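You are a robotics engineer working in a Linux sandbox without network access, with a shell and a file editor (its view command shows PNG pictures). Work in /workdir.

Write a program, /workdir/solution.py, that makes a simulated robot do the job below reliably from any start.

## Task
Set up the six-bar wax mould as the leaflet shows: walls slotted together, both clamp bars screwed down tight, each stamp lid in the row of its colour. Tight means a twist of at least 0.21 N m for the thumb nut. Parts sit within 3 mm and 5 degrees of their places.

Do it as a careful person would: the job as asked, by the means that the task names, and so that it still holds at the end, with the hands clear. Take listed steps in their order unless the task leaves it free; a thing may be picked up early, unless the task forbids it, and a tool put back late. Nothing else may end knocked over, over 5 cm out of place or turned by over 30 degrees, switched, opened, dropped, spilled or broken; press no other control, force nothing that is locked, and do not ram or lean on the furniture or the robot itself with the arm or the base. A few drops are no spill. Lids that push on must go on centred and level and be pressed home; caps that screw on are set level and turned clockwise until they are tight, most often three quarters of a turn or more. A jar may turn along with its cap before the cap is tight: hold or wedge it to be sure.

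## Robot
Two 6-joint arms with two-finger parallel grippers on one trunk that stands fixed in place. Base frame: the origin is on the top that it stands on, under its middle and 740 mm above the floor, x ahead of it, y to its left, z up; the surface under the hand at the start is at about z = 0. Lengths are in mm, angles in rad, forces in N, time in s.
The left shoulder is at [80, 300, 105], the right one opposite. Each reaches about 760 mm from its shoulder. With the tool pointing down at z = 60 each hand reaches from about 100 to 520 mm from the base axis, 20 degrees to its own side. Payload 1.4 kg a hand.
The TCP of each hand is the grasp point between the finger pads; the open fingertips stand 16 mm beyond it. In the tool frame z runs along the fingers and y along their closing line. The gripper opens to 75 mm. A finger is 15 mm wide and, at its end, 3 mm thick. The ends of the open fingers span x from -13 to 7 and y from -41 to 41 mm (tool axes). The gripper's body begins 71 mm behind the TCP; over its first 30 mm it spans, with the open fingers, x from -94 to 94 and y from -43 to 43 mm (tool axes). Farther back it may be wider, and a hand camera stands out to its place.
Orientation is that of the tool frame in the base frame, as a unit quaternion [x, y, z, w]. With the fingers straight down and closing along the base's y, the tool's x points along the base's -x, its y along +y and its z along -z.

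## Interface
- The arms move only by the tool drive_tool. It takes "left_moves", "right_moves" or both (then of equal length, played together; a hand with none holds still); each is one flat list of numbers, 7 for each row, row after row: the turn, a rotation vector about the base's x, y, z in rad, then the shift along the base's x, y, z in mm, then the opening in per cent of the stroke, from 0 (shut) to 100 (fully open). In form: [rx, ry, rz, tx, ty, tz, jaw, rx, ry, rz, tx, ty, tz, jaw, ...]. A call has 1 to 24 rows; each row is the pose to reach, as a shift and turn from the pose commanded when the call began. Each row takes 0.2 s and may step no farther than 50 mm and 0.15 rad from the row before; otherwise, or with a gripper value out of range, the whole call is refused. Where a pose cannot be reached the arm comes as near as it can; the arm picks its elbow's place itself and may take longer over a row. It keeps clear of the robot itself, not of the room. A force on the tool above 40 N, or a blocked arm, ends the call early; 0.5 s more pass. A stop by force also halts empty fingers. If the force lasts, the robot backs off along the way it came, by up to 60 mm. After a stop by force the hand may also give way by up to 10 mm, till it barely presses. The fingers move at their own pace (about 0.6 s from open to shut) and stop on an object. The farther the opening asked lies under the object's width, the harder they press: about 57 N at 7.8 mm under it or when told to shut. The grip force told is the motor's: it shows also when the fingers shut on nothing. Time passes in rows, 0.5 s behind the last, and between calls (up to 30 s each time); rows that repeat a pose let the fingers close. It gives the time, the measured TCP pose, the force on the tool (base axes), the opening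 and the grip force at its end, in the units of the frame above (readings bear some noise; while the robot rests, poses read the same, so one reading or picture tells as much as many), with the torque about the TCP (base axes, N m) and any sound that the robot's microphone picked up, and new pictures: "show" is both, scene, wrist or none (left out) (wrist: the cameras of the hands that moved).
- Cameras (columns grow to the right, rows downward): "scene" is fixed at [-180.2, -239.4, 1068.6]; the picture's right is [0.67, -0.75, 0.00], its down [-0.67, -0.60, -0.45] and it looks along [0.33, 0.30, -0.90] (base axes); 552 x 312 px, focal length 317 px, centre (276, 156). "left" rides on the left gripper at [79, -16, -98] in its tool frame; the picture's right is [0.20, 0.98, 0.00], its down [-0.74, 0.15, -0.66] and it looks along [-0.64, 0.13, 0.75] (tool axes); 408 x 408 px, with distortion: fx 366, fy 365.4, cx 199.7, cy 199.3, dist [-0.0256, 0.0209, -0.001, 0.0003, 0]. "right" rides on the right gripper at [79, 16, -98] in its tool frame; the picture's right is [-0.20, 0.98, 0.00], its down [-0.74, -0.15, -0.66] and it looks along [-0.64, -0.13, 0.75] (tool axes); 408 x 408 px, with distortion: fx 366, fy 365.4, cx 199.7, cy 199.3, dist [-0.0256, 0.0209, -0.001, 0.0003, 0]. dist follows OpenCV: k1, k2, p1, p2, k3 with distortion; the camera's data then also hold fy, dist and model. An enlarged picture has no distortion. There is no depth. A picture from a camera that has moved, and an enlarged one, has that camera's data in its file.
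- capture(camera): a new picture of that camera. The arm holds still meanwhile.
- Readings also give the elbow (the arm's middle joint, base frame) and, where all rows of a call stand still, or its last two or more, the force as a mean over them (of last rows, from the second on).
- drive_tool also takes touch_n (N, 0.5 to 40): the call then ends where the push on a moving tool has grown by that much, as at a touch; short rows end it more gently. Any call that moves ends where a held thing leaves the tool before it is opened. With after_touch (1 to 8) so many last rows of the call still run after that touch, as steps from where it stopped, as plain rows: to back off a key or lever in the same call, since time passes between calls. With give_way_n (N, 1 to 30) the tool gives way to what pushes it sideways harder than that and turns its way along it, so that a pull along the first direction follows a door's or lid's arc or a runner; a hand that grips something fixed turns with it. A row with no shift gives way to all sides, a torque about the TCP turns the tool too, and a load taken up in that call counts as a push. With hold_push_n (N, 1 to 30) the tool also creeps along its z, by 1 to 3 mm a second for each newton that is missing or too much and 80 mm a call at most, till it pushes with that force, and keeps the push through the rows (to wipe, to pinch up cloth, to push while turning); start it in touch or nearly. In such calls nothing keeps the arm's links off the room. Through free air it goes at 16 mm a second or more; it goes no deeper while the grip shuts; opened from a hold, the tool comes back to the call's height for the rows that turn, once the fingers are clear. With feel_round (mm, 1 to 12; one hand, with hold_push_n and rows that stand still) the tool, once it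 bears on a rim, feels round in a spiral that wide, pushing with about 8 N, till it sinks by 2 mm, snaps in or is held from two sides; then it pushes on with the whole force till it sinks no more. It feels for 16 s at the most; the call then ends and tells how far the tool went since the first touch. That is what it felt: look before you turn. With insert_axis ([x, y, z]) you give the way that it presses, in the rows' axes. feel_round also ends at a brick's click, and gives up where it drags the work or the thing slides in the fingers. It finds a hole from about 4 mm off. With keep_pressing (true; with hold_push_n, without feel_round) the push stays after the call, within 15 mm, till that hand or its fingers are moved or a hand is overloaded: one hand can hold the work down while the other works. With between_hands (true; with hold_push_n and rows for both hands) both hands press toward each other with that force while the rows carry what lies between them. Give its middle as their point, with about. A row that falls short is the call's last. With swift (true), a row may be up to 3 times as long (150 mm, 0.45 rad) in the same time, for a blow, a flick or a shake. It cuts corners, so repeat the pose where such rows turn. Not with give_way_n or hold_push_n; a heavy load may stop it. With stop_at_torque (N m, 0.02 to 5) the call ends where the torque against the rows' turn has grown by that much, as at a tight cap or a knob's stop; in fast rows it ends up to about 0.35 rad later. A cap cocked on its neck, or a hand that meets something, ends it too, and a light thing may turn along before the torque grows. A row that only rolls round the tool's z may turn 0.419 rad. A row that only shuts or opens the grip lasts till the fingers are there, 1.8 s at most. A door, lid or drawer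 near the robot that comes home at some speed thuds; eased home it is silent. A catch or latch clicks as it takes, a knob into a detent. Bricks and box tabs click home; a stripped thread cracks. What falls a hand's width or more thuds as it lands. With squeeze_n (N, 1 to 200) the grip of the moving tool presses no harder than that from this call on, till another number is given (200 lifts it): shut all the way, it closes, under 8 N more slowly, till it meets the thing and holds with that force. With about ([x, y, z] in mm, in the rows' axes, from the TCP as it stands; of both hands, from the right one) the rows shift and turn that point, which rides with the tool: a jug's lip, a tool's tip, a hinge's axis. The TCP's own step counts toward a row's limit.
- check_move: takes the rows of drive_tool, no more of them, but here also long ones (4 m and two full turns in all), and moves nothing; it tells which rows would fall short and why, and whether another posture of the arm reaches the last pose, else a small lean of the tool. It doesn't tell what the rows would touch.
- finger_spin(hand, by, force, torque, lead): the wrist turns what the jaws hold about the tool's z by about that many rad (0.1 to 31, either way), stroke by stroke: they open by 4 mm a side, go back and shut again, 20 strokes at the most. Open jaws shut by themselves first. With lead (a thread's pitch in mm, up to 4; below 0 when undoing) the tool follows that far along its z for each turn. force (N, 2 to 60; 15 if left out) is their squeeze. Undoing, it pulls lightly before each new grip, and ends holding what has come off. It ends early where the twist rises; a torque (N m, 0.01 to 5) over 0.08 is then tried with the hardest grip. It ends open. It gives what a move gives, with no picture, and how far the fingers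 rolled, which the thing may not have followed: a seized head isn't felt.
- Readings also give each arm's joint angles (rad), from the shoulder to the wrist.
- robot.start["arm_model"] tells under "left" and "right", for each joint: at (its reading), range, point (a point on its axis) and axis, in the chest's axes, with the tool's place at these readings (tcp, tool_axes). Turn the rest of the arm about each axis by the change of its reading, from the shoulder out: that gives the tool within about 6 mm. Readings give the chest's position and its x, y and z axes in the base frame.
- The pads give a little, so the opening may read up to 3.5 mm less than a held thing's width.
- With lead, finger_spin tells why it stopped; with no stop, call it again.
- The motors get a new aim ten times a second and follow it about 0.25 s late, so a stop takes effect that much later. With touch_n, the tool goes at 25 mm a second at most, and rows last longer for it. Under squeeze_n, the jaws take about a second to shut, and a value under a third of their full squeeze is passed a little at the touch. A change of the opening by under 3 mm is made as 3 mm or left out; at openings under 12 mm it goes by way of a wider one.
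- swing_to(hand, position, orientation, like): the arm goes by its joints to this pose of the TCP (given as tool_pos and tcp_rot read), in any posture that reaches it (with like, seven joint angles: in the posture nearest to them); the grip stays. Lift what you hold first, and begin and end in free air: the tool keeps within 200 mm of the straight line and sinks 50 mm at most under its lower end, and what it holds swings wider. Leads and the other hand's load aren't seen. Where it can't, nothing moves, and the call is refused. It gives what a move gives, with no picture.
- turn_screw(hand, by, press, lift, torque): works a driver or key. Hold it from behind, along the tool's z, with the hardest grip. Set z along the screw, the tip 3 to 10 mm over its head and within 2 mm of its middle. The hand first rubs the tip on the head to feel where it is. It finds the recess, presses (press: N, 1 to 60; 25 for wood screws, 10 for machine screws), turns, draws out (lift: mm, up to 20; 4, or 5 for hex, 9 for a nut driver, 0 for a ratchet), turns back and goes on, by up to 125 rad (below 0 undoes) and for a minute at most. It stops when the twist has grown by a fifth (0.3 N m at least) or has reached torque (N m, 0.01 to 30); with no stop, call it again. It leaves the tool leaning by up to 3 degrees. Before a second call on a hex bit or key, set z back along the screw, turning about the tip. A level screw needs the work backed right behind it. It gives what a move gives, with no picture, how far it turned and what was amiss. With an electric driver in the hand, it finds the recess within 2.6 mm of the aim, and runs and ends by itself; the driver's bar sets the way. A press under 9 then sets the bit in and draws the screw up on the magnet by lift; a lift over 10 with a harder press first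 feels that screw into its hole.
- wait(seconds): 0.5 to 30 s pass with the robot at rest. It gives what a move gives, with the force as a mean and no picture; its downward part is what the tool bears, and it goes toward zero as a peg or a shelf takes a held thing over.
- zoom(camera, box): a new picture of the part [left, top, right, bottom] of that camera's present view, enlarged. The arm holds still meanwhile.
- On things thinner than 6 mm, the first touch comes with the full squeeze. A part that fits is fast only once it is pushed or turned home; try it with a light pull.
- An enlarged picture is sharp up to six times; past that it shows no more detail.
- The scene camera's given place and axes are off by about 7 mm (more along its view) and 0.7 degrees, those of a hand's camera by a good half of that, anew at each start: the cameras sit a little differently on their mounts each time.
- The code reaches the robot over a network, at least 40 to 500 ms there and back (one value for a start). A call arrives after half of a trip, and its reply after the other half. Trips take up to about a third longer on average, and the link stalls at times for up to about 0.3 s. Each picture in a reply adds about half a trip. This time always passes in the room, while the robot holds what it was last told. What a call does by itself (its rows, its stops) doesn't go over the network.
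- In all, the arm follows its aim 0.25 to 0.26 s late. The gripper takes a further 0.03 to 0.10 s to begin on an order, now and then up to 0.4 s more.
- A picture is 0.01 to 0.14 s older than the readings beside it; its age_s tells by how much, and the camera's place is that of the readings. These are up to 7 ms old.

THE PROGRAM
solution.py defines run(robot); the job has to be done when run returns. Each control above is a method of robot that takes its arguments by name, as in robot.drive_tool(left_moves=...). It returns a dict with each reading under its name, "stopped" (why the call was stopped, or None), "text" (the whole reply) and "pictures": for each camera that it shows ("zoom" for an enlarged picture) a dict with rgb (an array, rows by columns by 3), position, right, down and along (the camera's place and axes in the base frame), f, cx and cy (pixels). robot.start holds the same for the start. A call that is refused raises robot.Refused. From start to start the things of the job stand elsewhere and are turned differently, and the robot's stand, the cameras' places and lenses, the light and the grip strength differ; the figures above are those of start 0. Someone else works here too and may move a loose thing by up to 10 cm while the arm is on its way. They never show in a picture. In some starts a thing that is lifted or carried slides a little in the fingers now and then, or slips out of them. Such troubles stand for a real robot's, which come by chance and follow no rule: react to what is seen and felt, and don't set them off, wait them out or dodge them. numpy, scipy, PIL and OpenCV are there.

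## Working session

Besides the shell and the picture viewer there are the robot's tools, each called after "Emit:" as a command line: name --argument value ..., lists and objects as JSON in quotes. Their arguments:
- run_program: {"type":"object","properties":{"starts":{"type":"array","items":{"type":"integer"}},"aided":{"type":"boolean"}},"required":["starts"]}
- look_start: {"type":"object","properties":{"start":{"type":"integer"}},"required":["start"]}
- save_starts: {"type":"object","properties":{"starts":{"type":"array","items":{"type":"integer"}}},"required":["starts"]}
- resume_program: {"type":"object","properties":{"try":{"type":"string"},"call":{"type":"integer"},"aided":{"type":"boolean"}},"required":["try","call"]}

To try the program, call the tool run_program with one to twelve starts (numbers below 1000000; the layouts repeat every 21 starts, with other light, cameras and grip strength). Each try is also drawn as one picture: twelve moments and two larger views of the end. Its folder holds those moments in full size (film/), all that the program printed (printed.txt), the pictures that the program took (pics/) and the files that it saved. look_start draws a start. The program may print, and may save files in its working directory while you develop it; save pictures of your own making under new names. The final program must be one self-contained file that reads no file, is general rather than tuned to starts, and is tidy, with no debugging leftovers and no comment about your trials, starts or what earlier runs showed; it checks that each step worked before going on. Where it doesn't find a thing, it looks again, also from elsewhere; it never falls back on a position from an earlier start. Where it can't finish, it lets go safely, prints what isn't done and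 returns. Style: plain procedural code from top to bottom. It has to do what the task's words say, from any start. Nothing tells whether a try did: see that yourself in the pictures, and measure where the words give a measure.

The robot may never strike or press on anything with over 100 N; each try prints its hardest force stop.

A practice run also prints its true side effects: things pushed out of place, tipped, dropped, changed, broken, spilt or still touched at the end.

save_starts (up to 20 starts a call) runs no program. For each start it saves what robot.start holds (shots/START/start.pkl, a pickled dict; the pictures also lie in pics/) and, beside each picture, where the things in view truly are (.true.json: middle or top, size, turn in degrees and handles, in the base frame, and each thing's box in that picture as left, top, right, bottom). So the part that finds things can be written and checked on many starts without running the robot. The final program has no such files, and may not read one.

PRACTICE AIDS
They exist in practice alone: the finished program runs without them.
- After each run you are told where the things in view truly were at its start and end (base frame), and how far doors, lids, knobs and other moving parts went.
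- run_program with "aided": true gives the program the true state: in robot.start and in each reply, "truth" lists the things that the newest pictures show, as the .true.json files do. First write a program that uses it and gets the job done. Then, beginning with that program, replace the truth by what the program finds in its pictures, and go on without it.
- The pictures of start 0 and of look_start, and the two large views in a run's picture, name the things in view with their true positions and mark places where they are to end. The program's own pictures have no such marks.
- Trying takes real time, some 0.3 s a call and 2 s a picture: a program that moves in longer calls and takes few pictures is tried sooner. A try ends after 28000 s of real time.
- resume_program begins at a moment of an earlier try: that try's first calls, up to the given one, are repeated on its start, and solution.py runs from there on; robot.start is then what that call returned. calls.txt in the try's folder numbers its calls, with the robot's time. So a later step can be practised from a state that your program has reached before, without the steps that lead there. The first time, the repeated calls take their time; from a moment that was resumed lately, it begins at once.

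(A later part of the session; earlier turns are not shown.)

```bash
cd /workdir && cat src/k_pick.py src/l_place.py
```

```text
# ---------------------------------------------------------------- taking and letting go

def neighbours(job, thing, T):
    """The models of what may hide a part of this thing at T."""
    loose = [other for other in job["things"] if other is not thing and not other["set"]]
    near = [other for other in loose if np.linalg.norm(other["T"][:3, 3] - T[:3, 3]) < 300]
    return [(MODELS[other["kind"]], other["T"]) for other in near] + [(job["mould"], job["plate"])]


def grounded(view, T, level):
    """Slides a wall along the line of sight to a likely height, since seen edge-on it seems nearer than it is."""
    top = carry(inverse(T), view["tool"][:3, 3]) * [1, 0, 0] + 25 * UP
    ray = carry(T, top) - view["T"][:3, 3]
    return pose(ray * (np.clip(T[2, 3], level - 5, level + 6) - T[2, 3]) / ray[2]) @ T


def sight_thing(job, view, thing, shift, turn):
    """Fits a thing near its known place. False if it isn't there."""
    kind, others = thing["kind"], neighbours(job, thing, thing["T"])
    if thing["level"] is None:
        doubts = doubt(thing["T"], thing["T"], [shift] * 3, [1.5, 1.5, turn * (kind != "nut")])
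        fits = [fit([view], MODELS[kind], thing["T"], doubts, others)]
    else:
        guess = levelled(thing["T"], thing["T"][2, 3])
        starts = [(guess, shift)] + [(guess @ flat(0, side), 2) for side in (0, -7, 7) if shift > 2]
        fits = [fit_part([view], kind, T, reach, turn, others) for T, reach in starts]
        fits = [dict(found, T=grounded(view, found["T"], thing["level"])) if kind in WALLS else found for found in fits]
        fits = [found for found in fits if suits(view, thing, found["T"]) > -0.03]
    across = 0.4 if kind == "bar" and shift > 2 else 0
    fits = [found for found in fits if found["met"] > 0.55 and found["count"] >= 14 and found["across"] >= across]
    if fits:
        thing["T"] = max(fits, key=lambda found: found["met"] + suits(view, thing, found["T"]) / 2)["T"]
    return bool(fits)


def sight_held(job, view):
    """Fits the held part between the pads. False if it isn't seen there."""
    arm = view["arm"]
    kind = arm["held"]["kind"]
    guess = view["tool"] @ centred(arm["grip"], kind)
    for slip in (1, 4):
        doubts = doubt(guess, view["tool"] @ pose(PAD), [slip, 0.4, slip], [0.3, 0.7 * slip, 0.3])
        doubts = np.hstack([doubts, doubt(guess, guess, [0] * 3, [0, 0, 1.5 * slip * (kind == "lid")])])
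        found = fit([view], MODELS[kind], guess, doubts, [(job["mould"], job["plate"])])
        if found["met"] > 0.8:
            arm["grip"] = inverse(view["tool"]) @ found["T"]
            return True
    return False


def held_at(arm):
    return tool_of(arm) @ arm["grip"]


def above(arm, tool, most, way=UP):
    """The highest pose over this one that the arm reaches, up to `most`."""
    heights = [height for height in np.arange(most, 30, -10) if solve(arm, raised(tool, height, way))[1] > 3]
    return raised(tool, max(heights, default=30), way)


def stand_off(job, arm, tool, way):
    """A free pose well clear of this one from which the camera shows what lies between the fingers here."""
    boxes, best = obstacles(job, arm), (-np.inf, above(arm, tool, 90, way))
    for height, back in product((90, 70, 50, 30), (0, 30, 60)):
        T = raised(tool, height, way) @ pose((0, 0, -back))
        q, spare = solve(arm, T)
        sight = carry(inverse(T @ arm["mount"]) @ tool, PAD)
        if spare > 3 and np.abs(sight[:2]).max() < 0.43 * sight[2]:
            halfway = solve(arm, nudge(T, gap(T, raised(tool, 28, way)) / 2))[0]
            room = min(room_at(arm, q, boxes, arm["jaw"]), room_at(arm, halfway, boxes, arm["jaw"]) + 10)
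            merit = min(room, 30) + min(gap(tool, T)[:3] @ way, 90) / 4 - back / 10
            best = max(best, (merit, T), key=lambda option: option[0])
    return best[1]


def centred(grip, kind):
    """The pose of a part in the tool's frame once the pads have closed on it."""
    if kind in GRIP_SPOTS:
        turn = Rotation.align_vectors([(0, np.sign(grip[1, 1]), 0)], [grip[:3, 1]])[0].as_rotvec()
        grip = pose(PAD, turn) @ pose(-PAD) @ grip
    else:
        grip = pose(PAD, (np.arcsin(grip[1, 2]) * np.sign(grip[2, 2]), 0, 0)) @ pose(-PAD) @ grip
    return pose((0, -grip[1, 3], 0)) @ grip


def close_in(job, arm, thing, grasp):
    """Lowers the open fingers round the thing, by sight. False if it isn't there or isn't reached."""
    glide(job, arm, thing["T"] @ raised(grasp, 28))
    if not sight_thing(job, look(job, arm), thing, 1.5, 0.8):
        return False
    settle(job, arm, thing["T"] @ raised(grasp, 26), within(1.5, 3, 1, 1.5))
    glide(job, arm, thing["T"] @ grasp, 8)
    if not sight_thing(job, look(job, arm), thing, 1.2, 0.6) or short_of(arm, thing["T"] @ grasp) > 10:
        return False
    settle(job, arm, thing["T"] @ grasp, within(1.2, 1.2, 0.8, 1))
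    return short_of(arm, thing["T"] @ grasp) < 4


def take(job, arm, thing, grasp):
    """Goes to the thing and grips it. False if it isn't reached, None if it isn't as it was thought to be."""
    kind, way = thing["kind"], thing["T"][:3, 2]
    opening, outcome = opening_for(kind, np.arcsin(grasp[2, 1])), False
    set_jaw(job, arm, opening)
    if not travel(job, arm, solve(arm, stand_off(job, arm, thing["T"] @ grasp, way))[0]):
        return False
    if not sight_thing(job, look(job, arm), thing, 5, 3):
        return None
    if "fall short" in verdict(job, arm, thing["T"] @ grasp):
        note_("BARRED")
        return False
    if close_in(job, arm, thing, grasp):
        set_jaw(job, arm, 0)
        note_("gripped", arm["opening"])
        if holds(arm, kind):
            arm["held"], arm["grip"] = thing, centred(inverse(tool_of(arm)) @ thing["T"], kind)
            return True
        outcome = False if thing["level"] is None else None
    back_off(job, arm, opening, way)
    return outcome


def pick(job, arm, thing, grasp):
    """Takes the thing and lifts it. False if it isn't reached, None if it is lost."""
    outcome = take(job, arm, thing, grasp)
    if outcome:
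        glide(job, arm, above(arm, tool_of(arm), 90))
        if dropped(arm):
            back_off(job, arm, opening_for(thing["kind"]))
            return None
    return outcome


def back_off(job, arm, opening, way=UP):
    """Opens the fingers a little and rises clear."""
    if arm["held"] is not None:
        arm["held"]["T"] = held_at(arm)
    arm["held"], arm["aim"] = None, arm["q"]
    set_jaw(job, arm, opening)
    glide(job, arm, above(arm, tool_of(arm), 70, way), 12)


def bring(job, arm, T):
    """Carries the held part to over the pose T. False if there is no way, or if the part was lost on it."""
    return not dropped(arm) and travel(job, arm, solve(arm, above(arm, T @ inverse(arm["grip"]), 70))[0])


def set_down(job, arm, spots):
    """Stands the held part on the first of the spots that it gets to, else where it was. False if it was lost."""
    thing = arm["held"]
    spot = next((spot for spot in [*spots, thing["T"]] if bring(job, arm, spot)), None)
    there = spot is not None
    if there:
        sight_held(job, look(job, arm))
        glide(job, arm, raised(spot, 15) @ inverse(arm["grip"]), 12)
        settle(job, arm, raised(spot, 15) @ inverse(arm["grip"]), within(3, 2, 0.8, 3), 3)
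        bear(job, arm, between([(held_at(arm), 0 * UP), (spot, 0 * UP), (raised(spot, -3), -2 * UP)], (9, 5)))
        relax(job, arm)
        there, thing["level"] = not dropped(arm), level_of(job, thing["kind"], spot)
    back_off(job, arm, opening_for(thing["kind"]))
    return there


def put_aside(job, arm):
    """Stands the held part on a free spot of the bench. False if it was lost."""
    thing, around = arm["held"], (clutter(job, arm), robot_boxes(job, arm))
    spots = [twin for spot in islice(free_spots(job, thing, [arm["hand"]]), 20) for twin in twins(thing["kind"], spot)]
    costs = [effort(arm, spot @ inverse(arm["grip"]), around, opening_for(thing["kind"]), 3) for spot in spots]
    return set_down(job, arm, [spots[index] for index in np.argsort(costs)[:3] if np.isfinite(costs[index])])


def meetings(job, arm):
    """Ways to show the held flat wall to the other hand, best first: this arm's joint angles and that hand's grasp."""
    other, (kind, upright) = other_arm(job, arm), FALLEN[arm["held"]["kind"]]
    grip, boxes, options = arm["grip"] @ upright, clutter(job, arm) + TRUNK, []
    offers = [(twin @ grasp, cost) for twin in twins(kind, np.eye(4)) for grasp, cost in grasps(kind)]
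    offers = [(grasp, cost) for grasp, cost in offers if abs(carry(grasp, PAD)[0] - carry(inverse(grip), PAD)[0]) > 55]
    offers = sorted(offers, key=lambda offer: offer[1])[:40]
    for x, y, z, heading, tilt, roll in np.random.default_rng(0).uniform((230, -70, 150, -np.pi, -0.4, 0.6),
                                                                        (380, 70, 240, np.pi, 0.4, 1.0), (500, 6)):
        tool = pose((x, y, z)) @ attitude(heading, tilt) @ pose(turn=(-roll * np.sign(grip[1, 2]), 0, 0))
        q, spare = solve(arm, tool)
        if spare > 25 and room_at(arm, q, boxes, load=load_of(arm)) > 40:
            for grasp, cost in offers:
                (p, near), (_, far) = (solve(other, tool @ grip @ raised(grasp, height)) for height in (0, 90))
                if min(near, far) > 15:
                    options.append((cost + 60 / min(spare, near, far, 80), q, p, grasp))
    for _, q, p, grasp in sorted(options, key=lambda option: option[0]):
        if min(room_at(other, p, boxes + arm_boxes(arm, q)[:3]), room_at(arm, q, arm_boxes(other, p)[:3])) > 40:
            yield q, grasp


def hand_over(job, arm):
    """Passes the held flat wall to the other hand, which takes it by its faces and stands it on the bench."""
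    wall, other = arm["held"], other_arm(job, arm)
    lying, (kind, upright) = wall["kind"], FALLEN[wall["kind"]]
    for q, grasp in islice(meetings(job, arm), 0, 100, 25):
        if not dropped(arm) and travel(job, arm, q):
            sight_held(job, look(job, arm))
            wall.update(kind=kind, T=held_at(arm) @ upright, level=None)
            if take(job, other, wall, grasp):
                arm["held"] = None
                back_off(job, arm, opening_for(lying), held_at(arm)[:3, 2])
                park(job, arm)
                return put_aside(job, other)
            wall.update(kind=lying, T=held_at(arm))
    return put_aside(job, arm)


# ---------------------------------------------------------------- putting parts into the mould

def line_up(job, arm, T, allowed):
    """Brings the held part to the pose T of the mould's frame, by sight. Returns the mould's pose, or None."""
    for _ in range(4):
        view = look(job, arm)
        if dropped(arm):
            return None
        sight_held(job, view)
        mould = sight_mould(job, view, [(MODELS[arm["held"]["kind"]], view["tool"] @ arm["grip"])])
        mould = job["plate"] if mould is None else mould
        target = mould @ T @ inverse(arm["grip"])
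        if short_of(arm, target) < 9:
            settle(job, arm, target, allowed)
            return mould
        glide(job, arm, raised(target, 3), 12)
    return None


def shaken(T, force, shift, turn, count):
    """Steps that circle about T and rock about its upright."""
    twists = [np.array([shift * np.cos(angle), shift * np.sin(angle), 0, 0, 0, turn * DEG * np.sin(1.5 * angle)])
              for angle in np.arange(count) * np.pi / 3]
    return [(nudge(T, twist), force) for twist in twists] + [(T, force)] * 2


def sunk(arm, goal):
    """How far the highest corner of the held part is over its place in the goal; infinite if it was lost."""
    points = part_points(arm["held"]["kind"])
    return np.inf if dropped(arm) else (carry(held_at(arm), points) - carry(goal, points))[:, 2].max()


def put_long_wall(job, arm, goal):
    """Dips one corner into the groove, pushes it to the groove's side and end, and lays the wall down."""
    end = 1 if inverse(arm["grip"])[0, 3] >= 0 else -1
    side = 1 if (job["plate"] @ goal)[:3, 1] @ ((job["plate"] @ goal)[:3, 3] - foot(arm["hand"])) < 0 else -1
    corner = np.array([151 * end, 4 * side, 0])

    def dipped(short, across, height, roll, pitch):
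        turn = pose(turn=(0, end * pitch * DEG, 0)) @ pose(turn=(-side * roll * DEG, 0, 0))
        return goal @ pose(corner + [-end * short, side * across, height]) @ turn @ pose(-corner)

    mould = line_up(job, arm, dipped(9, -4, 10, 7, 3), within(1, 2, 0.6, 0.5))
    if mould is None:
        return False
    along, across = ((mould @ goal)[:3, :2] * [end, side]).T
    for height in (2.5, 1, -0.5):
        steps = [(held_at(arm), 0 * UP), (mould @ dipped(9, -4, 10, 7, 3), 0 * UP),
                 (mould @ dipped(9, -4, height + 1, 7, 3), -0.6 * UP),
                 (mould @ dipped(9, 2, height, 7, 3), 0.8 * across - 0.8 * UP),
                 (mould @ dipped(9, 1, 0, 3, 3), 0.3 * across - 0.8 * UP)]
        bear(job, arm, between(steps, (5, 5, 8, 6)), corner)
        note_("corner", carry(inverse(mould @ goal) @ held_at(arm), corner) - corner)
        if (carry(held_at(arm), corner) - carry(mould @ goal, corner))[2] < 1.8:
            break
    steps = [steps[-1], (mould @ dipped(5, 0, 0, 0, 3), -0.6 * UP),
             (mould @ dipped(-2, 0, 0, 0, 3), 2 * along - 0.6 * UP),
             (mould @ dipped(-1, 0, 0, 0, -0.3), 2 * along - 0.6 * UP)]
    bear(job, arm, between(steps, (3, 7, 12)), corner)
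    note_("laid", gap(mould @ goal, held_at(arm))[:3], sunk(arm, mould @ goal))
    bear(job, arm, shaken(mould @ goal, -6 * UP, 1.5, 0.4, 12))
    relax(job, arm)
    note_("pressed", gap(mould @ goal, held_at(arm))[:3], sunk(arm, mould @ goal))
    return sunk(arm, mould @ goal) < 3.5


def put_short_wall(job, arm, goal):
    """Lowers the wall into the notches; where its own notches miss, it tries a little farther along them."""
    mould = line_up(job, arm, raised(goal, 33), within(0.8, 2, 0.6, 0.5))
    if mould is None:
        return False
    for shift in (0, 2.5, -2.5, 5, -5):
        seat = mould @ goal @ flat(shift, 0)
        steps = [(held_at(arm), 0 * UP), (raised(seat, 19), 0 * UP), (raised(seat, 17), 0 * UP),
                 (raised(seat, 8), -2 * UP), (seat, -5 * UP)]
        bear(job, arm, between(steps, (6, 3, 5, 4)))
        note_("down", shift, gap(seat, held_at(arm))[:3], sunk(arm, seat))
        if not 6 < sunk(arm, seat) < np.inf:
            break
    bear(job, arm, shaken(seat, -6 * UP, 1.5, 0.6, 12))
    relax(job, arm)
    note_("pressed", gap(seat, held_at(arm))[:3], sunk(arm, seat))
    return sunk(arm, seat) < 5


def dab(job, arm, top, spot, lift=3):
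    """Lowers the held part at this spot beside the pose `top` till it bears on something. Returns where it got to."""
    steps = [(lift, 0)] * 3 + [(2, 0), (1, 0), (0, 0), (-1.5, 0), (-3, 0), (-4, 1), (-5, 2), (-5, 2)]
    bear(job, arm, [(pose(spot + height * UP) @ top, -force * UP) for height, force in steps])
    return gap(top, held_at(arm))[:3]


def feel_in(job, arm, goal, rim, play):
    """Feels the height of the rim, then dabs the held part at the likeliest spots till it sinks below that.

    `rim` is how far over its seat the part stands when it misses by more than `play`. Returns the seat, or None.
    """
    mould = line_up(job, arm, raised(goal, rim + 3), within(0.6, 1.5, 0.6, 0.4))
    if mould is None:
        return None
    top = raised(mould @ goal, rim)
    felt = dab(job, arm, top, 4.5 * top[:3, 0])[2]
    if felt < -2.5:
        felt = max(dab(job, arm, top, -4.5 * top[:3, 0], 6)[2], -2.5)
    top = raised(top, felt)
    note_("rim", top[2, 3] - (mould @ goal)[2, 3] - rim)
    spots = corners_of(np.arange(-5, 5.1, 0.4), np.arange(-5, 5.1, 0.4), (0,))
    close = np.linalg.norm(spots[:, None] - spots, axis=2) < 1.25 * play
    chance, bias = np.exp(-np.linalg.norm(spots, axis=1) / 0.9), np.zeros(3)
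    for _ in range(35):
        wanted = spots[np.argmax(close @ chance)]
        landed = dab(job, arm, top, wanted - bias)
        note_("dab", wanted[:2], landed)
        if dropped(arm):
            return None
        if landed[2] < -3.3:
            return pose(landed * [0.5, 0.5, 0]) @ raised(top, -rim)
        chance = chance * (1 - 0.85 * np.exp(-0.5 * ((spots - landed)[:, :2] ** 2).sum(1) / play ** 2))
        bias = np.clip(bias + 0.4 * (landed - wanted) * [1, 1, 0], -4, 4)
    return None


def put_bar(job, arm, goal):
    """Finds the stud, and sways the bar outward till it is past the raised middles of the short walls."""
    seat = feel_in(job, arm, goal, STUD_TOP - BAR_SEAT, 0.8)
    if seat is None:
        return False
    outward = job["plate"][:3, 0] * np.sign(goal[0, 3])
    bear(job, arm, between([(held_at(arm), 0 * UP), (raised(seat, 10), -UP), (raised(seat, 2), -3 * UP)], (6, 6)))
    note_("low", gap(seat, held_at(arm))[:3], sunk(arm, seat))
    sway = np.sin(np.outer(np.linspace(0, 2 * np.pi, 24), (3, 3, 0, 0, 0, 2))) * [0.5, 1, 0, 0, 0, 0.6 * DEG]
    for reach in (2.5, 4):
        bear(job, arm, [(nudge(raised(seat, 2), reach * twist), outward - 2.5 * UP) for twist in sway])
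        note_("swayed", gap(seat, held_at(arm))[:3], sunk(arm, seat))
    bear(job, arm, [(raised(seat, 2), 0.7 * outward - 2 * UP)] * 5)
    relax(job, arm)
    return sunk(arm, seat) < 15


PITCH, THREAD = 1.25, 7.5


def twist_of(arm):
    """The clockwise twist on the held nut in N m, from how far the wrist's roll trails its aim."""
    lag = (arm["q"] - arm["aim"])[5] - play_of(arm, arm["q"])[5]
    return STIFFNESS[5] * lag / 1000 / -tool_of(arm)[2, 2]


def take_again(job, arm, T):
    """Finds the nut on its stud near T and grips it anew. Returns where it is, or None."""
    nut = arm["held"]
    for _ in range(3):
        nut["T"], nut["level"] = T, None
        set_jaw(job, arm, opening_for("nut"))
        if close_in(job, arm, nut, inverse(arm["grip"])):
            set_jaw(job, arm, 0)
            note_("again", arm["opening"], gap(T, nut["T"])[:3])
            if not dropped(arm):
                return nut["T"]
    return None


def put_nut(job, arm, goal):
    """Sets the nut on the stud and turns it clockwise, stroke by stroke. True once the twist stays high."""
    seat = feel_in(job, arm, goal, STUD_TOP - NUT_SEAT, 0.8)
    if seat is None:
        return False
    bear(job, arm, shaken(raised(seat, THREAD), -2 * UP, 1, 0, 6))
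    note_("on", gap(seat, held_at(arm))[:3])
    around, back = (clutter(job, arm), robot_boxes(job, arm)), inverse(arm["grip"])
    costs = [effort(arm, seat @ flat(0, 0, 0, -angle * DEG) @ back, around, 37, 9) for angle in range(5, 121, 5)]
    sweep = max(5 * np.cumprod(np.isfinite(costs)).sum(), 30)
    angle, turned, twist, firm = 0, 0, 0, 0

    def nut_at(degrees):
        return seat @ flat(0, 0, max(THREAD - PITCH * turned / 360, 0), -degrees * DEG)

    while firm < 3 and turned < 3600:
        if angle >= sweep or dropped(arm):
            relax(job, arm)
            set_jaw(job, arm, 39)
            follow(job, arm, [solve(arm, nut_at(degrees) @ back)[0] for degrees in np.linspace(angle, 0, 8)[1:]], 40)
            set_jaw(job, arm, 0)
            angle = 0
            if dropped(arm):
                seen = take_again(job, arm, nut_at(0))
                if seen is None:
                    break
                seat = pose((seen - nut_at(0))[:3, 3]) @ seat
        step = min(8 if twist > 0.2 else 30 if turned > 1700 else 120, sweep - angle)
        angles = angle + np.linspace(0, step, 2 + int(step / 6))[1:]
        bear(job, arm, [(nut_at(degrees), -1.5 * UP * (turned < 360)) for degrees in angles])
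        angle, turned, twist = angle + step, turned + step, twist_of(arm)
        firm += int(twist > 0.42 and turned > 1500) + 3 * int(twist > 0.68)
        note_twist(twist)
    note_sweep(sweep, turned)
    relax(job, arm)
    tight = firm >= 2 and turned >= 1200
    if not tight:
        set_jaw(job, arm, opening_for("nut"))
    return tight


def put_lid(job, arm, goal):
    """Finds the cell's mouth and presses the lid's plug into it."""
    seat = feel_in(job, arm, goal, WALL_TOP - LID_SEAT, 0.8)
    if seat is None:
        return False
    bear(job, arm, shaken(seat, -3 * UP, 1, 0.5, 6))
    relax(job, arm)
    note_("pressed", gap(seat, held_at(arm))[:3], sunk(arm, seat))
    return sunk(arm, seat) < 3


PUT = {"long wall": put_long_wall, "short wall": put_short_wall, "bar": put_bar, "nut": put_nut, "lid": put_lid}
```

```bash
cd /workdir && cat runs/087_start10056/pics/579_left.json; echo; grep -n capture runs/087_start10056/calls.txt | awk -F: '{print $2}' | awk '$1>490 && $1<600 {printf "%s(%s) ", $1, $2}'; echo; sed -n 525,570p runs/087_start10056/calls.txt | awk '{printf "%s:%s:%s ", $1,$2,substr($4,1,2)}'; echo; ls runs/087_start10056/film; P=runs/087_start10056/pics; python3 tmp/mm.py tmp/a.png 3 1.3 $P/575_left.png $P/579_left.png $P/589_left.png; cat src/f_move.py
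```

```text
{"position": [227.9, 311.8, 117.3], "right": [0.9671, 0.2482, 0.0568], "down": [0.1396, -0.7034, 0.697], "along": [0.2129, -0.6662, -0.7148], "f": 366.0, "cx": 199.7, "cy": 199.3, "fy": 365.4, "dist": [-0.0256, 0.0209, -0.001, 0.0003, 0], "model": "radial", "age_s": 0.035}
493(747.7) 496(750.5) 503(762.1) 506(765.0) 516(783.1) 521(793.3) 525(796.7) 529(800.8) 539(820.5) 544(833.1) 550(847.7) 554(851.0) 557(854.0) 563(865.4) 566(868.3) 581(903.7) 585(911.0) 589(915.4) 594(927.8) 
525:796.7:ca 526:797.7:dr 527:799.6:dr 528:800.7:wa 529:800.8:ca 530:801.8:dr 531:803.0:dr 532:805.6:dr 533:806.8:dr 534:808.7:dr 535:814.5:dr 536:818.2:dr 537:819.4:dr 538:820.5:wa 539:820.5:ca 540:824.4:dr 541:829.8:dr 542:831.9:dr 543:833.0:wa 544:833.1:ca 545:835.8:dr 546:841.2:dr 547:843.4:dr 548:846.6:dr 549:847.6:wa 550:847.7:ca 551:848.0:ch 552:849.9:dr 553:851.0:wa 554:851.0:ca 555:852.9:dr 556:853.9:wa 557:854.0:ca 558:855.3:dr 559:857.6:dr 560:863.1:dr 561:864.2:dr 562:865.3:wa 563:865.4:ca 564:867.1:dr 565:868.2:wa 566:868.3:ca 567:869.4:dr 568:872.2:dr 569:875.0:dr 570:877.8:dr 
00_0s.png
01_54s.png
02_91s.png
03_145s.png
04_213s.png
05_370s.png
06_517s.png
07_754s.png
08_881s.png
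09_1089s.png
10_1280s.png
11_1525s.png


# ---------------------------------------------------------------- moving an arm

STIFFNESS = np.array([65, 65, 70, 8, 8, 8]) * 1000.0


def new_arm(robot, hand):
    q = joints_read(hand, robot.start[hand + "_joint angles"])
    mount = inverse(tool_at(hand, q)) @ given_pose(robot.start["pictures"][hand])
    arm = {"hand": hand, "q": q, "aim": q, "jaw": 75.0, "opening": 75.0, "held": None, "grip": None, "mount": mount,
           "failed": []}
    set_error(arm, np.zeros(18))
    return arm


def set_error(arm, error):
    """How the arm differs from its readings: at its six joints, at its foot and at its tool."""
    arm["error"] = error
    arm["base"] = pose(foot(arm["hand"])) @ pose(error[6:9], error[9:12]) @ pose(-foot(arm["hand"]))
    arm["tip"] = pose(error[12:15], error[15:18])


def tool_of(arm, q=None):
    """Where the tool truly is at the joint readings q, or now."""
    return body_of(arm, arm["q"] if q is None else q)[1]


def short_of(arm, T):
    return np.linalg.norm(gap(tool_of(arm), T)[:3])


def solve(arm, T):
    """The joint readings that put the tool at T, and their margin to the arm's limits in about mm."""
    q, spare = joints_for(arm["hand"], inverse(arm["base"]) @ T @ inverse(arm["tip"]))
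    q = q - arm["error"][:6]
    stretch = UPPER_ARM + FOREARM - 2 * np.sqrt(UPPER_ARM * FOREARM) * np.cos((q[2] - CRANK) / 2)
    return q, min(min(spare, stretch) - 8, 300 * np.minimum(q - LOWEST, HIGHEST - q).min())


def play_of(arm, q):
    """How far the command must lead each joint before friction lets it move."""
    reach = np.linalg.norm((links(arm["hand"], q)[0][3] - foot(arm["hand"]))[:2])
    return np.array([4.0, 0.036 * reach, 7.0, 4.5, 5.8, 6.0]) / 1000


def note(job, reply):
    for arm in job["arms"]:
        arm["q"] = joints_read(arm["hand"], reply[arm["hand"] + "_joint angles"])
        arm["opening"] = reply[arm["hand"] + "_opening"]
    return reply


def stride(arm, a, b):
    """The size of the step between two sets of joint angles, in mm; a turn counts at the rate that rows allow."""
    step = gap(tool_at(arm["hand"], a), tool_at(arm["hand"], b))
    return max(np.linalg.norm(step[:3]), 330 * np.linalg.norm(step[3:]))


def rows_for(arm, aims):
    start = tool_at(arm["hand"], arm["aim"])
    steps = [gap(start, tool_at(arm["hand"], aim)) for aim in aims]
    rows = [(*step[3:], *step[:3], arm["jaw"] / 0.75) for step in steps]
    return {arm["hand"] + "_moves": [float(number) for row in rows for number in row]}


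def send(job, arm, aims):
    """Sends joint aims as rows. False if they were stopped or fell short."""
    legs = zip([arm["aim"], *aims], aims)
    aims = [q for a, b in legs for q in np.linspace(a, b, 2 + int(stride(arm, a, b) / 46))[1:]]
    for first in range(0, len(aims), 24):
        rows = aims[first:first + 24]
        reply = note(job, job["robot"].drive_tool(**rows_for(arm, rows), show="none"))
        if reply["stopped"] or any("out of reach" in key for key in reply):
            note_("SHORT", reply["stopped"], [(k, v) for k, v in reply.items() if "out of reach" in k], rows[-1], arm["q"])
            arm["aim"] = arm["q"]
            return False
        arm["aim"] = rows[-1]
    return True


def verdict(job, arm, tool):
    """What the robot says of taking the tool straight to this pose, with the fingers as they are."""
    return job["robot"].check_move(**rows_for(arm, [solve(arm, tool)[0]]))["text"]


def paced(arm, path, pace):
    """Rows along a path of joint angles, at most `pace` mm apart and slower toward its ends."""
    legs = [np.linspace(a, b, 2 + int(np.abs(b - a).max() / 0.1))[:-1] for a, b in zip(path, path[1:])]
    fine = np.vstack(legs + [path[-1]])
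    along = np.cumsum([0] + [stride(arm, a, b) + 1e-6 for a, b in zip(fine, fine[1:])])
    share = np.linspace(0, 1, 2 + int(1.3 * along[-1] / pace))[1:]
    share -= 0.3 * np.sin(2 * np.pi * share) / (2 * np.pi)
    return np.column_stack([np.interp(share * along[-1], along, column) for column in fine.T])


def led(arm, path, lead):
    """Aims for these joint angles, each joint led by its play in the way that it turns."""
    last, aims = arm["q"], []
    for q in path:
        play = play_of(arm, q)
        lead = np.clip(lead + 6 * (q - last), -play, play)
        aims.append(q + lead)
        last = q
    return np.array(aims)


def follow(job, arm, path, pace):
    """Moves through free air along joint angles. False if it didn't get through."""
    aims = led(arm, paced(arm, [arm["q"]] + list(path), pace), arm["aim"] - arm["q"])
    through = send(job, arm, [*aims, aims[-1]])
    if through:
        arm["aim"] = arm["q"] + aims[-1] - path[-1]
    return through


def bear(job, arm, steps, at=(0, 0, 0)):
    """Takes the held part through (pose, force) steps, bending the soft joints so that its point `at` presses so."""
    path, bends = [], []
    for T, force in steps:
        tool = T @ inverse(arm["grip"])
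        path.append(solve(arm, tool)[0])
        wrench = np.concatenate([force, np.cross(carry(T, at) - tool[:3, 3], force)])
        bends.append(wrench @ jacobian(arm["hand"], path[-1]) / STIFFNESS)
    return send(job, arm, led(arm, path, arm["aim"] - arm["q"]) + bends)


def between(steps, counts):
    """Even rows from one (pose, force) step to the next."""
    return [(nudge(A, gap(A, B) * share), np.add(f, np.subtract(g, f) * share))
            for (A, f), (B, g), count in zip(steps, steps[1:], counts) for share in np.arange(1, count + 1) / count]


def relax(job, arm):
    send(job, arm, [arm["q"]] * 2)


def glide(job, arm, T, pace=15):
    """Moves the tool in a straight line."""
    start = tool_of(arm)
    step = gap(start, T)
    return follow(job, arm, [solve(arm, nudge(start, step * share))[0] for share in (0.25, 0.5, 0.75, 1)], pace)


def trim(job, arm, T, allowed):
    """One small step toward T, by those joints that gain more than their stick and slip loses."""
    effect = jacobian(arm["hand"], arm["q"]) / np.asarray(allowed)[:, None]
    miss = gap(tool_of(arm), T) / allowed
    jolt = (effect ** 2).sum(0) * np.array([2.3, 3.8, 4.0, 3.0, 2.3, 2.7]) ** 2 / 1e6
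    options = []
    for used in np.array(list(product((0.0, 1.0), repeat=6))[1:]):
        step = np.linalg.lstsq(effect * used, miss, rcond=None)[0] * used
        options.append((((effect @ step - miss) ** 2).sum() + jolt @ used, step))
    step = min(options, key=lambda option: option[0])[1]
    play = play_of(arm, arm["q"])
    lead = np.where(step != 0, np.sign(step) * play, np.clip(arm["aim"] - arm["q"], -play / 2, play / 2))
    before = arm["q"]
    send(job, arm, [before + step + lead] * 2)
    arm["aim"] = np.where(np.abs(arm["q"] - before) > 0.003, arm["q"] + lead, arm["aim"])


def settle(job, arm, T, allowed, tries=5):
    """Trims till the tool is at T within what is allowed (three shifts, three turns)."""
    for _ in range(tries):
        miss = gap(tool_of(arm), T)
        if (np.abs(miss) < allowed).all():
            return True
        if np.linalg.norm(miss[:3]) > 12 or np.linalg.norm(miss[3:]) > 3 * DEG:
            glide(job, arm, T)
        else:
            trim(job, arm, T, allowed)
    return bool((np.abs(gap(tool_of(arm), T)) < allowed).all())


def within(side, height, tilt, yaw):
    return np.array([side, side, height, tilt * DEG, tilt * DEG, yaw * DEG])


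def set_jaw(job, arm, opening):
    if arm["jaw"] != opening:
        arm["jaw"] = opening
        send(job, arm, [arm["aim"]] * 2)


def holds(arm, kind):
    return abs(arm["opening"] - WIDTHS[kind] + 0.8) < 3.3


def dropped(arm):
    return arm["held"] is not None and not holds(arm, arm["held"]["kind"])


def load_of(arm):
    return None if arm["held"] is None else carry(arm["grip"], part_points(arm["held"]["kind"]))


def detours(start, goal):
    """Ways by the joints: the straight one, those that draw the arm in, then those by other postures."""
    for draws in sorted(product((0, 0.3, 0.6, 1), repeat=2), key=sum):
        yield [q + draw * (TUCKED - q) * [0, 1, 1, 1, 0.5, 0] for q, draw in zip((start, goal), draws)] + [goal]
    random = np.random.default_rng(0)
    for _ in range(60):
        posture = random.uniform((0, -0.5, 1.2, 0.4, -0.6, -1.9), (0, 0.4, 2.2, 1.4, 0.6, 1.9))
        posture[2] -= posture[1]
        yield [q + random.uniform(0.3, 1) * (posture - q) * [0, 1, 1, 1, 1, 1] for q in (start, goal)] + [goal]


def stations(arm, start, path):
    return np.vstack([start, paced(arm, [start] + path, 35)])


def free_paths(job, arm, start, goal):
    """The ways between two postures that touch nothing: those with ample room, then the best of the others."""
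    boxes, load, narrow = obstacles(job, arm), load_of(arm), []
    for path in detours(start, goal):
        rooms = np.array([room_at(arm, q, boxes, arm["opening"], load) for q in stations(arm, start, path)])
        index = np.arange(len(rooms))
        wanted = np.minimum(np.minimum(rooms[0] - 3 + 4 * index, rooms[-1] - 3 + 4 * index[::-1]), 30)
        if (rooms >= wanted).all():
            yield path
        elif (rooms >= min(rooms[0] - 3, rooms[-1] - 3, 6)).all():
            narrow.append(((wanted - rooms).max(), path))
    yield from (path for _, path in sorted(narrow, key=lambda option: option[0]))


def swing(job, arm, goal):
    """Goes to the joint angles `goal`, turning back where a way proves barred. False without a way, or on a drop."""
    start, pace = arm["q"], 40 if arm["held"] is None else 28
    for path in islice(free_paths(job, arm, start, goal), 4):
        follow(job, arm, path, pace)
        if dropped(arm) or np.abs(arm["q"] - goal).max() < 0.1:
            return not dropped(arm)
        passed = stations(arm, start, path)
        follow(job, arm, passed[np.argmin(np.abs(passed - arm["q"]).sum(1))::-1], pace)
    note_("NOPATH", arm["hand"], arm["q"], goal)
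    return False


def park(job, arm):
    if arm["held"] is None and np.abs(arm["q"] - parked(arm)).max() > 0.1:
        swing(job, arm, parked(arm))


def travel(job, arm, goal):
    park(job, other_arm(job, arm))
    return swing(job, arm, goal)
```

View /workdir/tmp/a.png

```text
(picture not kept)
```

```bash
cd /workdir && cat src/h_spot.py src/g_sight.py; grep -n "def part_points" -A22 src/e_room.py; grep -n "FALLEN\|\"bar\"" src/e_room.py src/b_fit.py src/a_geom.py
```

```text
# ---------------------------------------------------------------- finding things by colour and outline

# A hue is the pair log(red / green), log(blue / green).
TABLE_HUE = np.array([-0.08, -0.29])
HUES = [("table", *TABLE_HUE), ("grey", 0.12, -0.09), ("blue", -0.3, 0.39), ("blue", -0.08, 0.2),
        ("green", -0.43, -0.54), ("green", -0.29, -0.43), ("wood", 0.42, -0.58),
        ("red", 0.87, -0.49), ("red", 0.62, -0.35), ("orange", 0.78, -0.8), ("orange", 0.8, -1.2),
        ("brass", 0.36, -1.0), ("brass", 0.12, -0.65)]
NAMES = np.array([name for name, _, _ in HUES] + ["dark", "light"])

# For each kind, the sorts that it comes in, each with the colours that it may show.
LOOKS = {"plate": [("dark", "light")], "leaflet": [("light",)], "long wall": [("light",)],
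         "short wall": [("red", "orange")], "bar": [("dark",)], "nut": [("brass", "wood", "light", "orange")],
         "lid": [("blue",), ("green",), ("orange", "red")]}
STOCK = {"long wall": 3, "short wall": 4, "bar": 2, "nut": 2, "lid": 6}

# What the rack may hide of a wall's foot.
SKIRT = block((-200, 200), (-60, 60), (-5, 6.5))


def colours_of(view):
    """The index in NAMES of each pixel's colour, with the table's green as the measure of the light."""
    if "colours" not in view:
        level = np.log(cv2.GaussianBlur(view["rgb"].astype(np.float32), (0, 0), 1.0) + 3)
        hue = level[..., ::2] - level[..., 1:2]
        warmth, green = (hue[..., 0] - hue[..., 1]) / 2, -(hue[..., 0] + hue[..., 1]) / 2
        table = (np.abs(warmth - 0.12) < 0.24) & (np.abs(green - 0.2) < 0.1) & (level[..., 1] > 3.2)
        bright = np.log(90)
        if table.mean() > 0.03:
            hue, bright = hue + TABLE_HUE - np.median(hue[table], axis=0), np.median(level[table][:, 1])
        index = np.argmin([(hue[..., 0] - red) ** 2 + (hue[..., 1] - blue) ** 2 for _, red, blue in HUES], axis=0)
        glare = (NAMES[index] == "table") & (level[..., 1] > max(bright + 0.45, np.log(200)))
        plain = (NAMES[index] == "grey") | glare
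        view["colours"] = np.where(plain, len(HUES) + (level[..., 1] > bright + 0.3), index).astype(np.uint8)
    return view["colours"]


def frame_points(half_x, half_y, z):
    """Points round an oblong, with nearly as many at its ends as along its sides."""
    sides = corners_of(np.linspace(-half_x, half_x, 14), (-half_y, half_y), (z,))
    return np.vstack([sides, corners_of((-half_x, half_x), np.linspace(-half_y, half_y, 8)[1:-1], (z,))])


def pattern(half_x, half_y, z, margin):
    """Points just inside a part's top face, and points just outside it."""
    return frame_points(half_x - margin, max(half_y - margin, 1), z), frame_points(half_x + margin, half_y + margin, z)


def rings(*sizes):
    return [np.pad(circle(radius, count=20), ((0, 0), (0, 1)), constant_values=z) for radius, z in sizes]


LEANING = pose(turn=(0, 30 * DEG, 0))
CARD = LEANING @ pose((0, 0, 151.5), (0, -np.pi / 2, 0))
CARD_RIMS = [pattern(151.5, 206, 0, margin) for margin in (2, 5, 10)]
PATTERNS = {"plate": pattern(109.5, 164.7, 16, 9), "bar": pattern(147, 10, 12, 5), "lid": pattern(43.5, 30, 10, 4),
            "long wall": pattern(151, 4, 34, 5), "short wall": pattern(89, 4, 25, 5),
            "nut": rings((9, 15), (22, 10)), "upturned nut": rings((9, 10), (22, 6)),
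            "rolled nut": pattern(8, 13, 16, 5), "leaning nut": rings((9, 14), (22, 13)),
            "flat long wall": pattern(151, 17, 8, 5), "flat short wall": pattern(89, 14, 8, 6),
            "leaflet": [carry(CARD, np.vstack(side)) for side in zip(*CARD_RIMS)]}


def paint(field, view, corners):
    """Blanks the picture of a convex body."""
    if (carry(inverse(view["T"]), corners)[:, 2] > 10).all():
        pixels = np.clip(project(view, corners), -3000, 3000).astype(np.int32)
        cv2.fillConvexPoly(field, cv2.convexHull(pixels), 0)


def field_of(view, colours, known=()):
    """1 where the view shows these colours, -1 where others, 0 where the hand or a known thing is."""
    field = np.where(np.isin(NAMES, colours)[colours_of(view)], 1, -1).astype(np.float32)
    if "open" not in view:
        grid = np.stack(np.meshgrid(*(np.arange(1.5, size, 4) for size in view["size"])), -1)
        rays = np.concatenate([(grid - view["centre"]) / view["f"], np.ones_like(grid[..., :1])], -1)
        ends = carry(view["T"], 400 * rays.reshape(-1, 3))
        shut = hidden(view["T"][:3, 3], ends, view["blind"]).reshape(grid.shape[:2])
        shut = cv2.resize(shut.astype(np.uint8), tuple(view["size"]), interpolation=cv2.INTER_NEAREST)
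        view["open"] = 1 - cv2.dilate(shut, np.ones((5, 5)))
    for thing in known:
        for size in BOXES[thing["kind"]]:
            paint(field, view, carry(thing["T"], corners_of(*(np.add(side, (-2, 2)) for side in size))))
    return field * view["open"]


def match(view, field, points, places):
    """For each place (x, y, z, yaw): the mean of the field inside the pattern less that outside, halved."""
    score = 0
    cos, sin = np.cos(places[:, 3:]), np.sin(places[:, 3:])
    for sign, (x, y, z) in zip((0.5, -0.5), (part.T for part in points)):
        world = np.stack([cos * x - sin * y, sin * x + cos * y, z + 0 * cos], -1) + places[:, None, :3]
        pixels = np.clip(project(view, world), -10, 5000).astype(np.float32)
        score = score + sign * cv2.remap(field, pixels, None, cv2.INTER_LINEAR).mean(1)
    return score


def turned(points, angles):
    x, y = points.T
    return np.column_stack([x * np.cos(angles) - y * np.sin(angles), x * np.sin(angles) + y * np.cos(angles)])


def climb(score_of, places, stride):
    """Improves the best of these places by ever smaller random steps. Returns one place and its score."""
    random = np.random.default_rng(1)
    for shrink in (1, 0.7, 0.5, 0.3, 0.2, 0.1):
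        best = places[np.argsort(-score_of(places))[:40]]
        steps = random.standard_normal((600, 4)) * random.uniform(0, shrink, (600, 4)) * stride
        starts = np.repeat(best, 15, axis=0)
        steps[:, :2] = turned(steps[:, :2], starts[:, 3])
        places = np.vstack([best, starts + steps])
    score = score_of(places)
    return places[np.argmax(score)], score.max()


def candidates(view, kind, colours, known, level=0.0, least=0.3):
    """Places where the colours of the view suit this kind of part, best first."""
    random, points = np.random.default_rng(0), PATTERNS[kind]
    field, size = field_of(view, colours, known), np.abs(points[0]).max(0)
    for _ in range(6):
        seeds = np.argwhere(cv2.erode(field, np.ones((3, 3))) > 0)[:, ::-1]
        if len(seeds) < 30:
            return
        spots = on_level(view, seeds[random.integers(len(seeds), size=5000)], size[2] + level)
        yaws = random.uniform(-1, 1, 5000) * (0.3 if kind == "plate" else np.pi / 2)
        inside = turned(random.uniform(-1, 1, (5000, 2)) * size[:2], yaws)
        places = np.column_stack([spots[:, :2] + inside, np.full(5000, level), yaws])
        place, score = climb(lambda tried: match(view, field, points, tried), places,
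                             [size[0] / 2, size[1] / 3 + 3, 0, 8 / size[0]])
        if score < least:
            return
        T = flat(*place)
        yield T, score
        paint(field, view, carry(T, np.vstack([points[1], points[1] * [1, 1, 0]])))


def fit_part(views, kind, guess, shift=4.0, turn=3.0, others=()):
    """Fits a part that stands on the table or in the rack."""
    turn *= {"nut": 0, "upturned nut": 0, "rolled nut": 4, "leaning nut": 4}.get(kind, 1)
    doubts = doubt(guess, guess, [shift, shift, min(shift, 2.5)], [0.35, 0.35, turn])
    found = fit(views, MODELS[kind], guess, doubts, [(SKIRT, guess)] * (kind in WALLS) + list(others))
    found["loose"] = np.sqrt(np.linalg.eigvalsh(found["cov"][:2, :2]).max())
    return found


# ---------------------------------------------------------------- looking, and learning the arms' errors

FINGERS = finger_outline()
VIEW_DISTANCES = (380, 330, 280, 470)


def arm_scatter():
    """The covariance of an arm's errors. The readings put the fingertips right where the hand is straight ahead."""
    at_joints = [0.4 * DEG] * 3 + [2.4 * DEG] * 3
    at_foot, at_tool = [1.5, 1.5, 4] + [0.4 * DEG] * 3, [1, 1.5, 2.5] + [0.6 * DEG] * 3
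    sigmas = np.diag(at_joints + at_foot + at_tool)
    sigmas[6:9, 3:6] = -jacobian("left", np.array([0, 0.44, 1.35, 1.35, 0, 0]))[:3, 3:] @ sigmas[3:6, 3:6]
    return sigmas @ sigmas.T


ERROR_SCATTER = block_diag(np.diag([20, 20, 2 * DEG]) ** 2, arm_scatter(), arm_scatter())


def hang(view):
    """Puts the view's camera and hand where the arm's errors, as now known, say that they were."""
    view["tool"] = tool_of(view["arm"], view["q"])
    view["T"] = view["tool"] @ view["arm"]["mount"]
    view["blind"] = [(hand_screen(view["opening"]), view["tool"])]
    return view


def look(job, arm):
    note(job, job["robot"].wait(seconds=0.5))
    view = make_view(job["robot"].capture(camera=arm["hand"])["pictures"][arm["hand"]], None)
    view.update(arm=arm, q=arm["q"], opening=round(arm["opening"]))
    return hang(view)


def find_mount(job, arm):
    """Places the camera on the hand by where it shows the open fingers."""
    picture = job["robot"].capture(camera=arm["hand"])["pictures"][arm["hand"]]
    doubts = doubt(np.eye(4), arm["mount"], [4] * 3, [0.25] * 3)
    found = fit([make_view(picture, arm["mount"])], FINGERS, np.eye(4), doubts)
    if found["met"] > 0.88:
        arm["mount"] = inverse(found["T"]) @ arm["mount"]
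    return found["met"] > 0.88


def believe(job, errors, scatter):
    """Takes these as the plate's place (x, y, yaw) and the two arms' errors, and their covariance."""
    job["errors"], job["scatter"] = errors, (scatter + scatter.T) / 2
    job["plate"] = flat(*errors[:2], 0, errors[2])
    for arm, error in zip(job["arms"], errors[3:].reshape(2, -1)):
        set_error(arm, error)


def plate_seen(view, errors):
    """Where the plate would seem to be in this view, if the errors were these."""
    arm = dict(view["arm"])
    set_error(arm, errors[3:].reshape(2, -1)[HANDS.index(arm["hand"])])
    return view["tool"] @ inverse(tool_of(arm, view["q"])) @ flat(errors[0], errors[1], 0, errors[2])


def sight_mould(job, view, others=()):
    """Fits the mould in the view and takes one Kalman step. Returns where the mould seems to be, or None."""
    errors, plate = job["errors"], job["plate"]
    scatter = job["scatter"] + ERROR_SCATTER / 100 ** 2
    steps = np.eye(len(errors)) * 1e-5
    effect = np.column_stack([gap(plate, plate_seen(view, errors + step)) / 1e-5 for step in steps])
    stray = doubt(plate, view["tool"], [1.0] * 3, [0.25] * 3)
    found = fit([view], job["mould"], plate, np.hstack([effect @ np.linalg.cholesky(scatter), stray]), others)
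    if found["met"] < 0.7 or found["across"] < 0.45 or found["count"] < 100:
        return None
    gain = scatter @ effect.T @ np.linalg.inv(effect @ scatter @ effect.T + stray @ stray.T + 4 * found["cov"])
    believe(job, errors + gain @ gap(plate, found["T"]), scatter - gain @ effect @ scatter)
    seen = inverse(view["T"]) @ found["T"]
    return hang(view)["T"] @ seen


def viewpoints(job, arm, target, distances, across):
    """Free joint angles from which the camera shows the target: from above, or aslant along the heading `across`."""
    slopes, bearings, options = (90, 75, 60, 45), np.arange(0, 360, 30) * DEG, []
    if across is not None:
        slopes, bearings = (42, 50, 58), across + np.array([0, -15, 15, -30, 30, 150, 165, 180, 195, 210]) * DEG
    for distance, slope, bearing, roll in product(set(distances), slopes, bearings, range(-120, 121, 30)):
        if slope < 90 or roll == 0:
            camera = pose(target) @ attitude(bearing, (90 - slope) * DEG) @ pose(turn=(0, 0, (90 + roll) * DEG))
            camera = camera @ pose((0, 0, -distance), (-0.15, 0, 0))
            q, spare = solve(arm, camera @ inverse(arm["mount"]))
            if spare > 0 and q[0] * SIDE[arm["hand"]] > -1.6:
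                cost = abs(slope - slopes[0]) / 25 + abs(distance - distances[0]) / 50
                options.append((cost + 0.3 * np.abs(q - arm["q"]).sum(), q))
    boxes = obstacles(job, arm)
    for _, q in sorted(options, key=lambda option: option[0]):
        if room_at(arm, q, boxes) > 35:
            yield q


def view_of(job, arm, target, distances=VIEW_DISTANCES, across=None):
    """Goes to where the camera shows the target, and looks. None if there is no such place."""
    for q in islice(viewpoints(job, arm, target, distances, across), 3):
        if travel(job, arm, q):
            set_jaw(job, arm, 75)
            return look(job, arm)
    return None
78:def part_points(kind):
79-    sides = [[np.linspace(a, b, 2 + int((b - a) / 25)) for a, b in size] for size in BOXES[kind]]
80-    return np.vstack([corners_of(*side) for side in sides])
81-
82-
83-def distances(points, boxes):
84-    """From each point to the nearest box; below zero inside."""
85-    frames, halves = np.array([T for T, _ in boxes]), np.array([half for _, half in boxes])
86-    beyond = np.abs((points - frames[:, None, :3, 3]) @ frames[:, :3, :3]) - halves[:, None]
87-    return (np.linalg.norm(np.maximum(beyond, 0), axis=2) + np.minimum(beyond.max(2), 0)).min(0)
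88-
89-
90-def body_of(arm, q):
91-    """Where the arm's joints and its tool truly are at the joint readings q."""
92-    bends, tool = links(arm["hand"], q + arm["error"][:6])
93-    return carry(arm["base"], bends), arm["base"] @ tool @ arm["tip"]
94-
95-
96-def other_arm(job, arm):
97-    return job["arms"][1 - HANDS.index(arm["hand"])]
98-
99-
100-def parked(arm):
src/e_room.py:62:    "bar": [((-147, 147), (-10, 10), (0, 12))],
```

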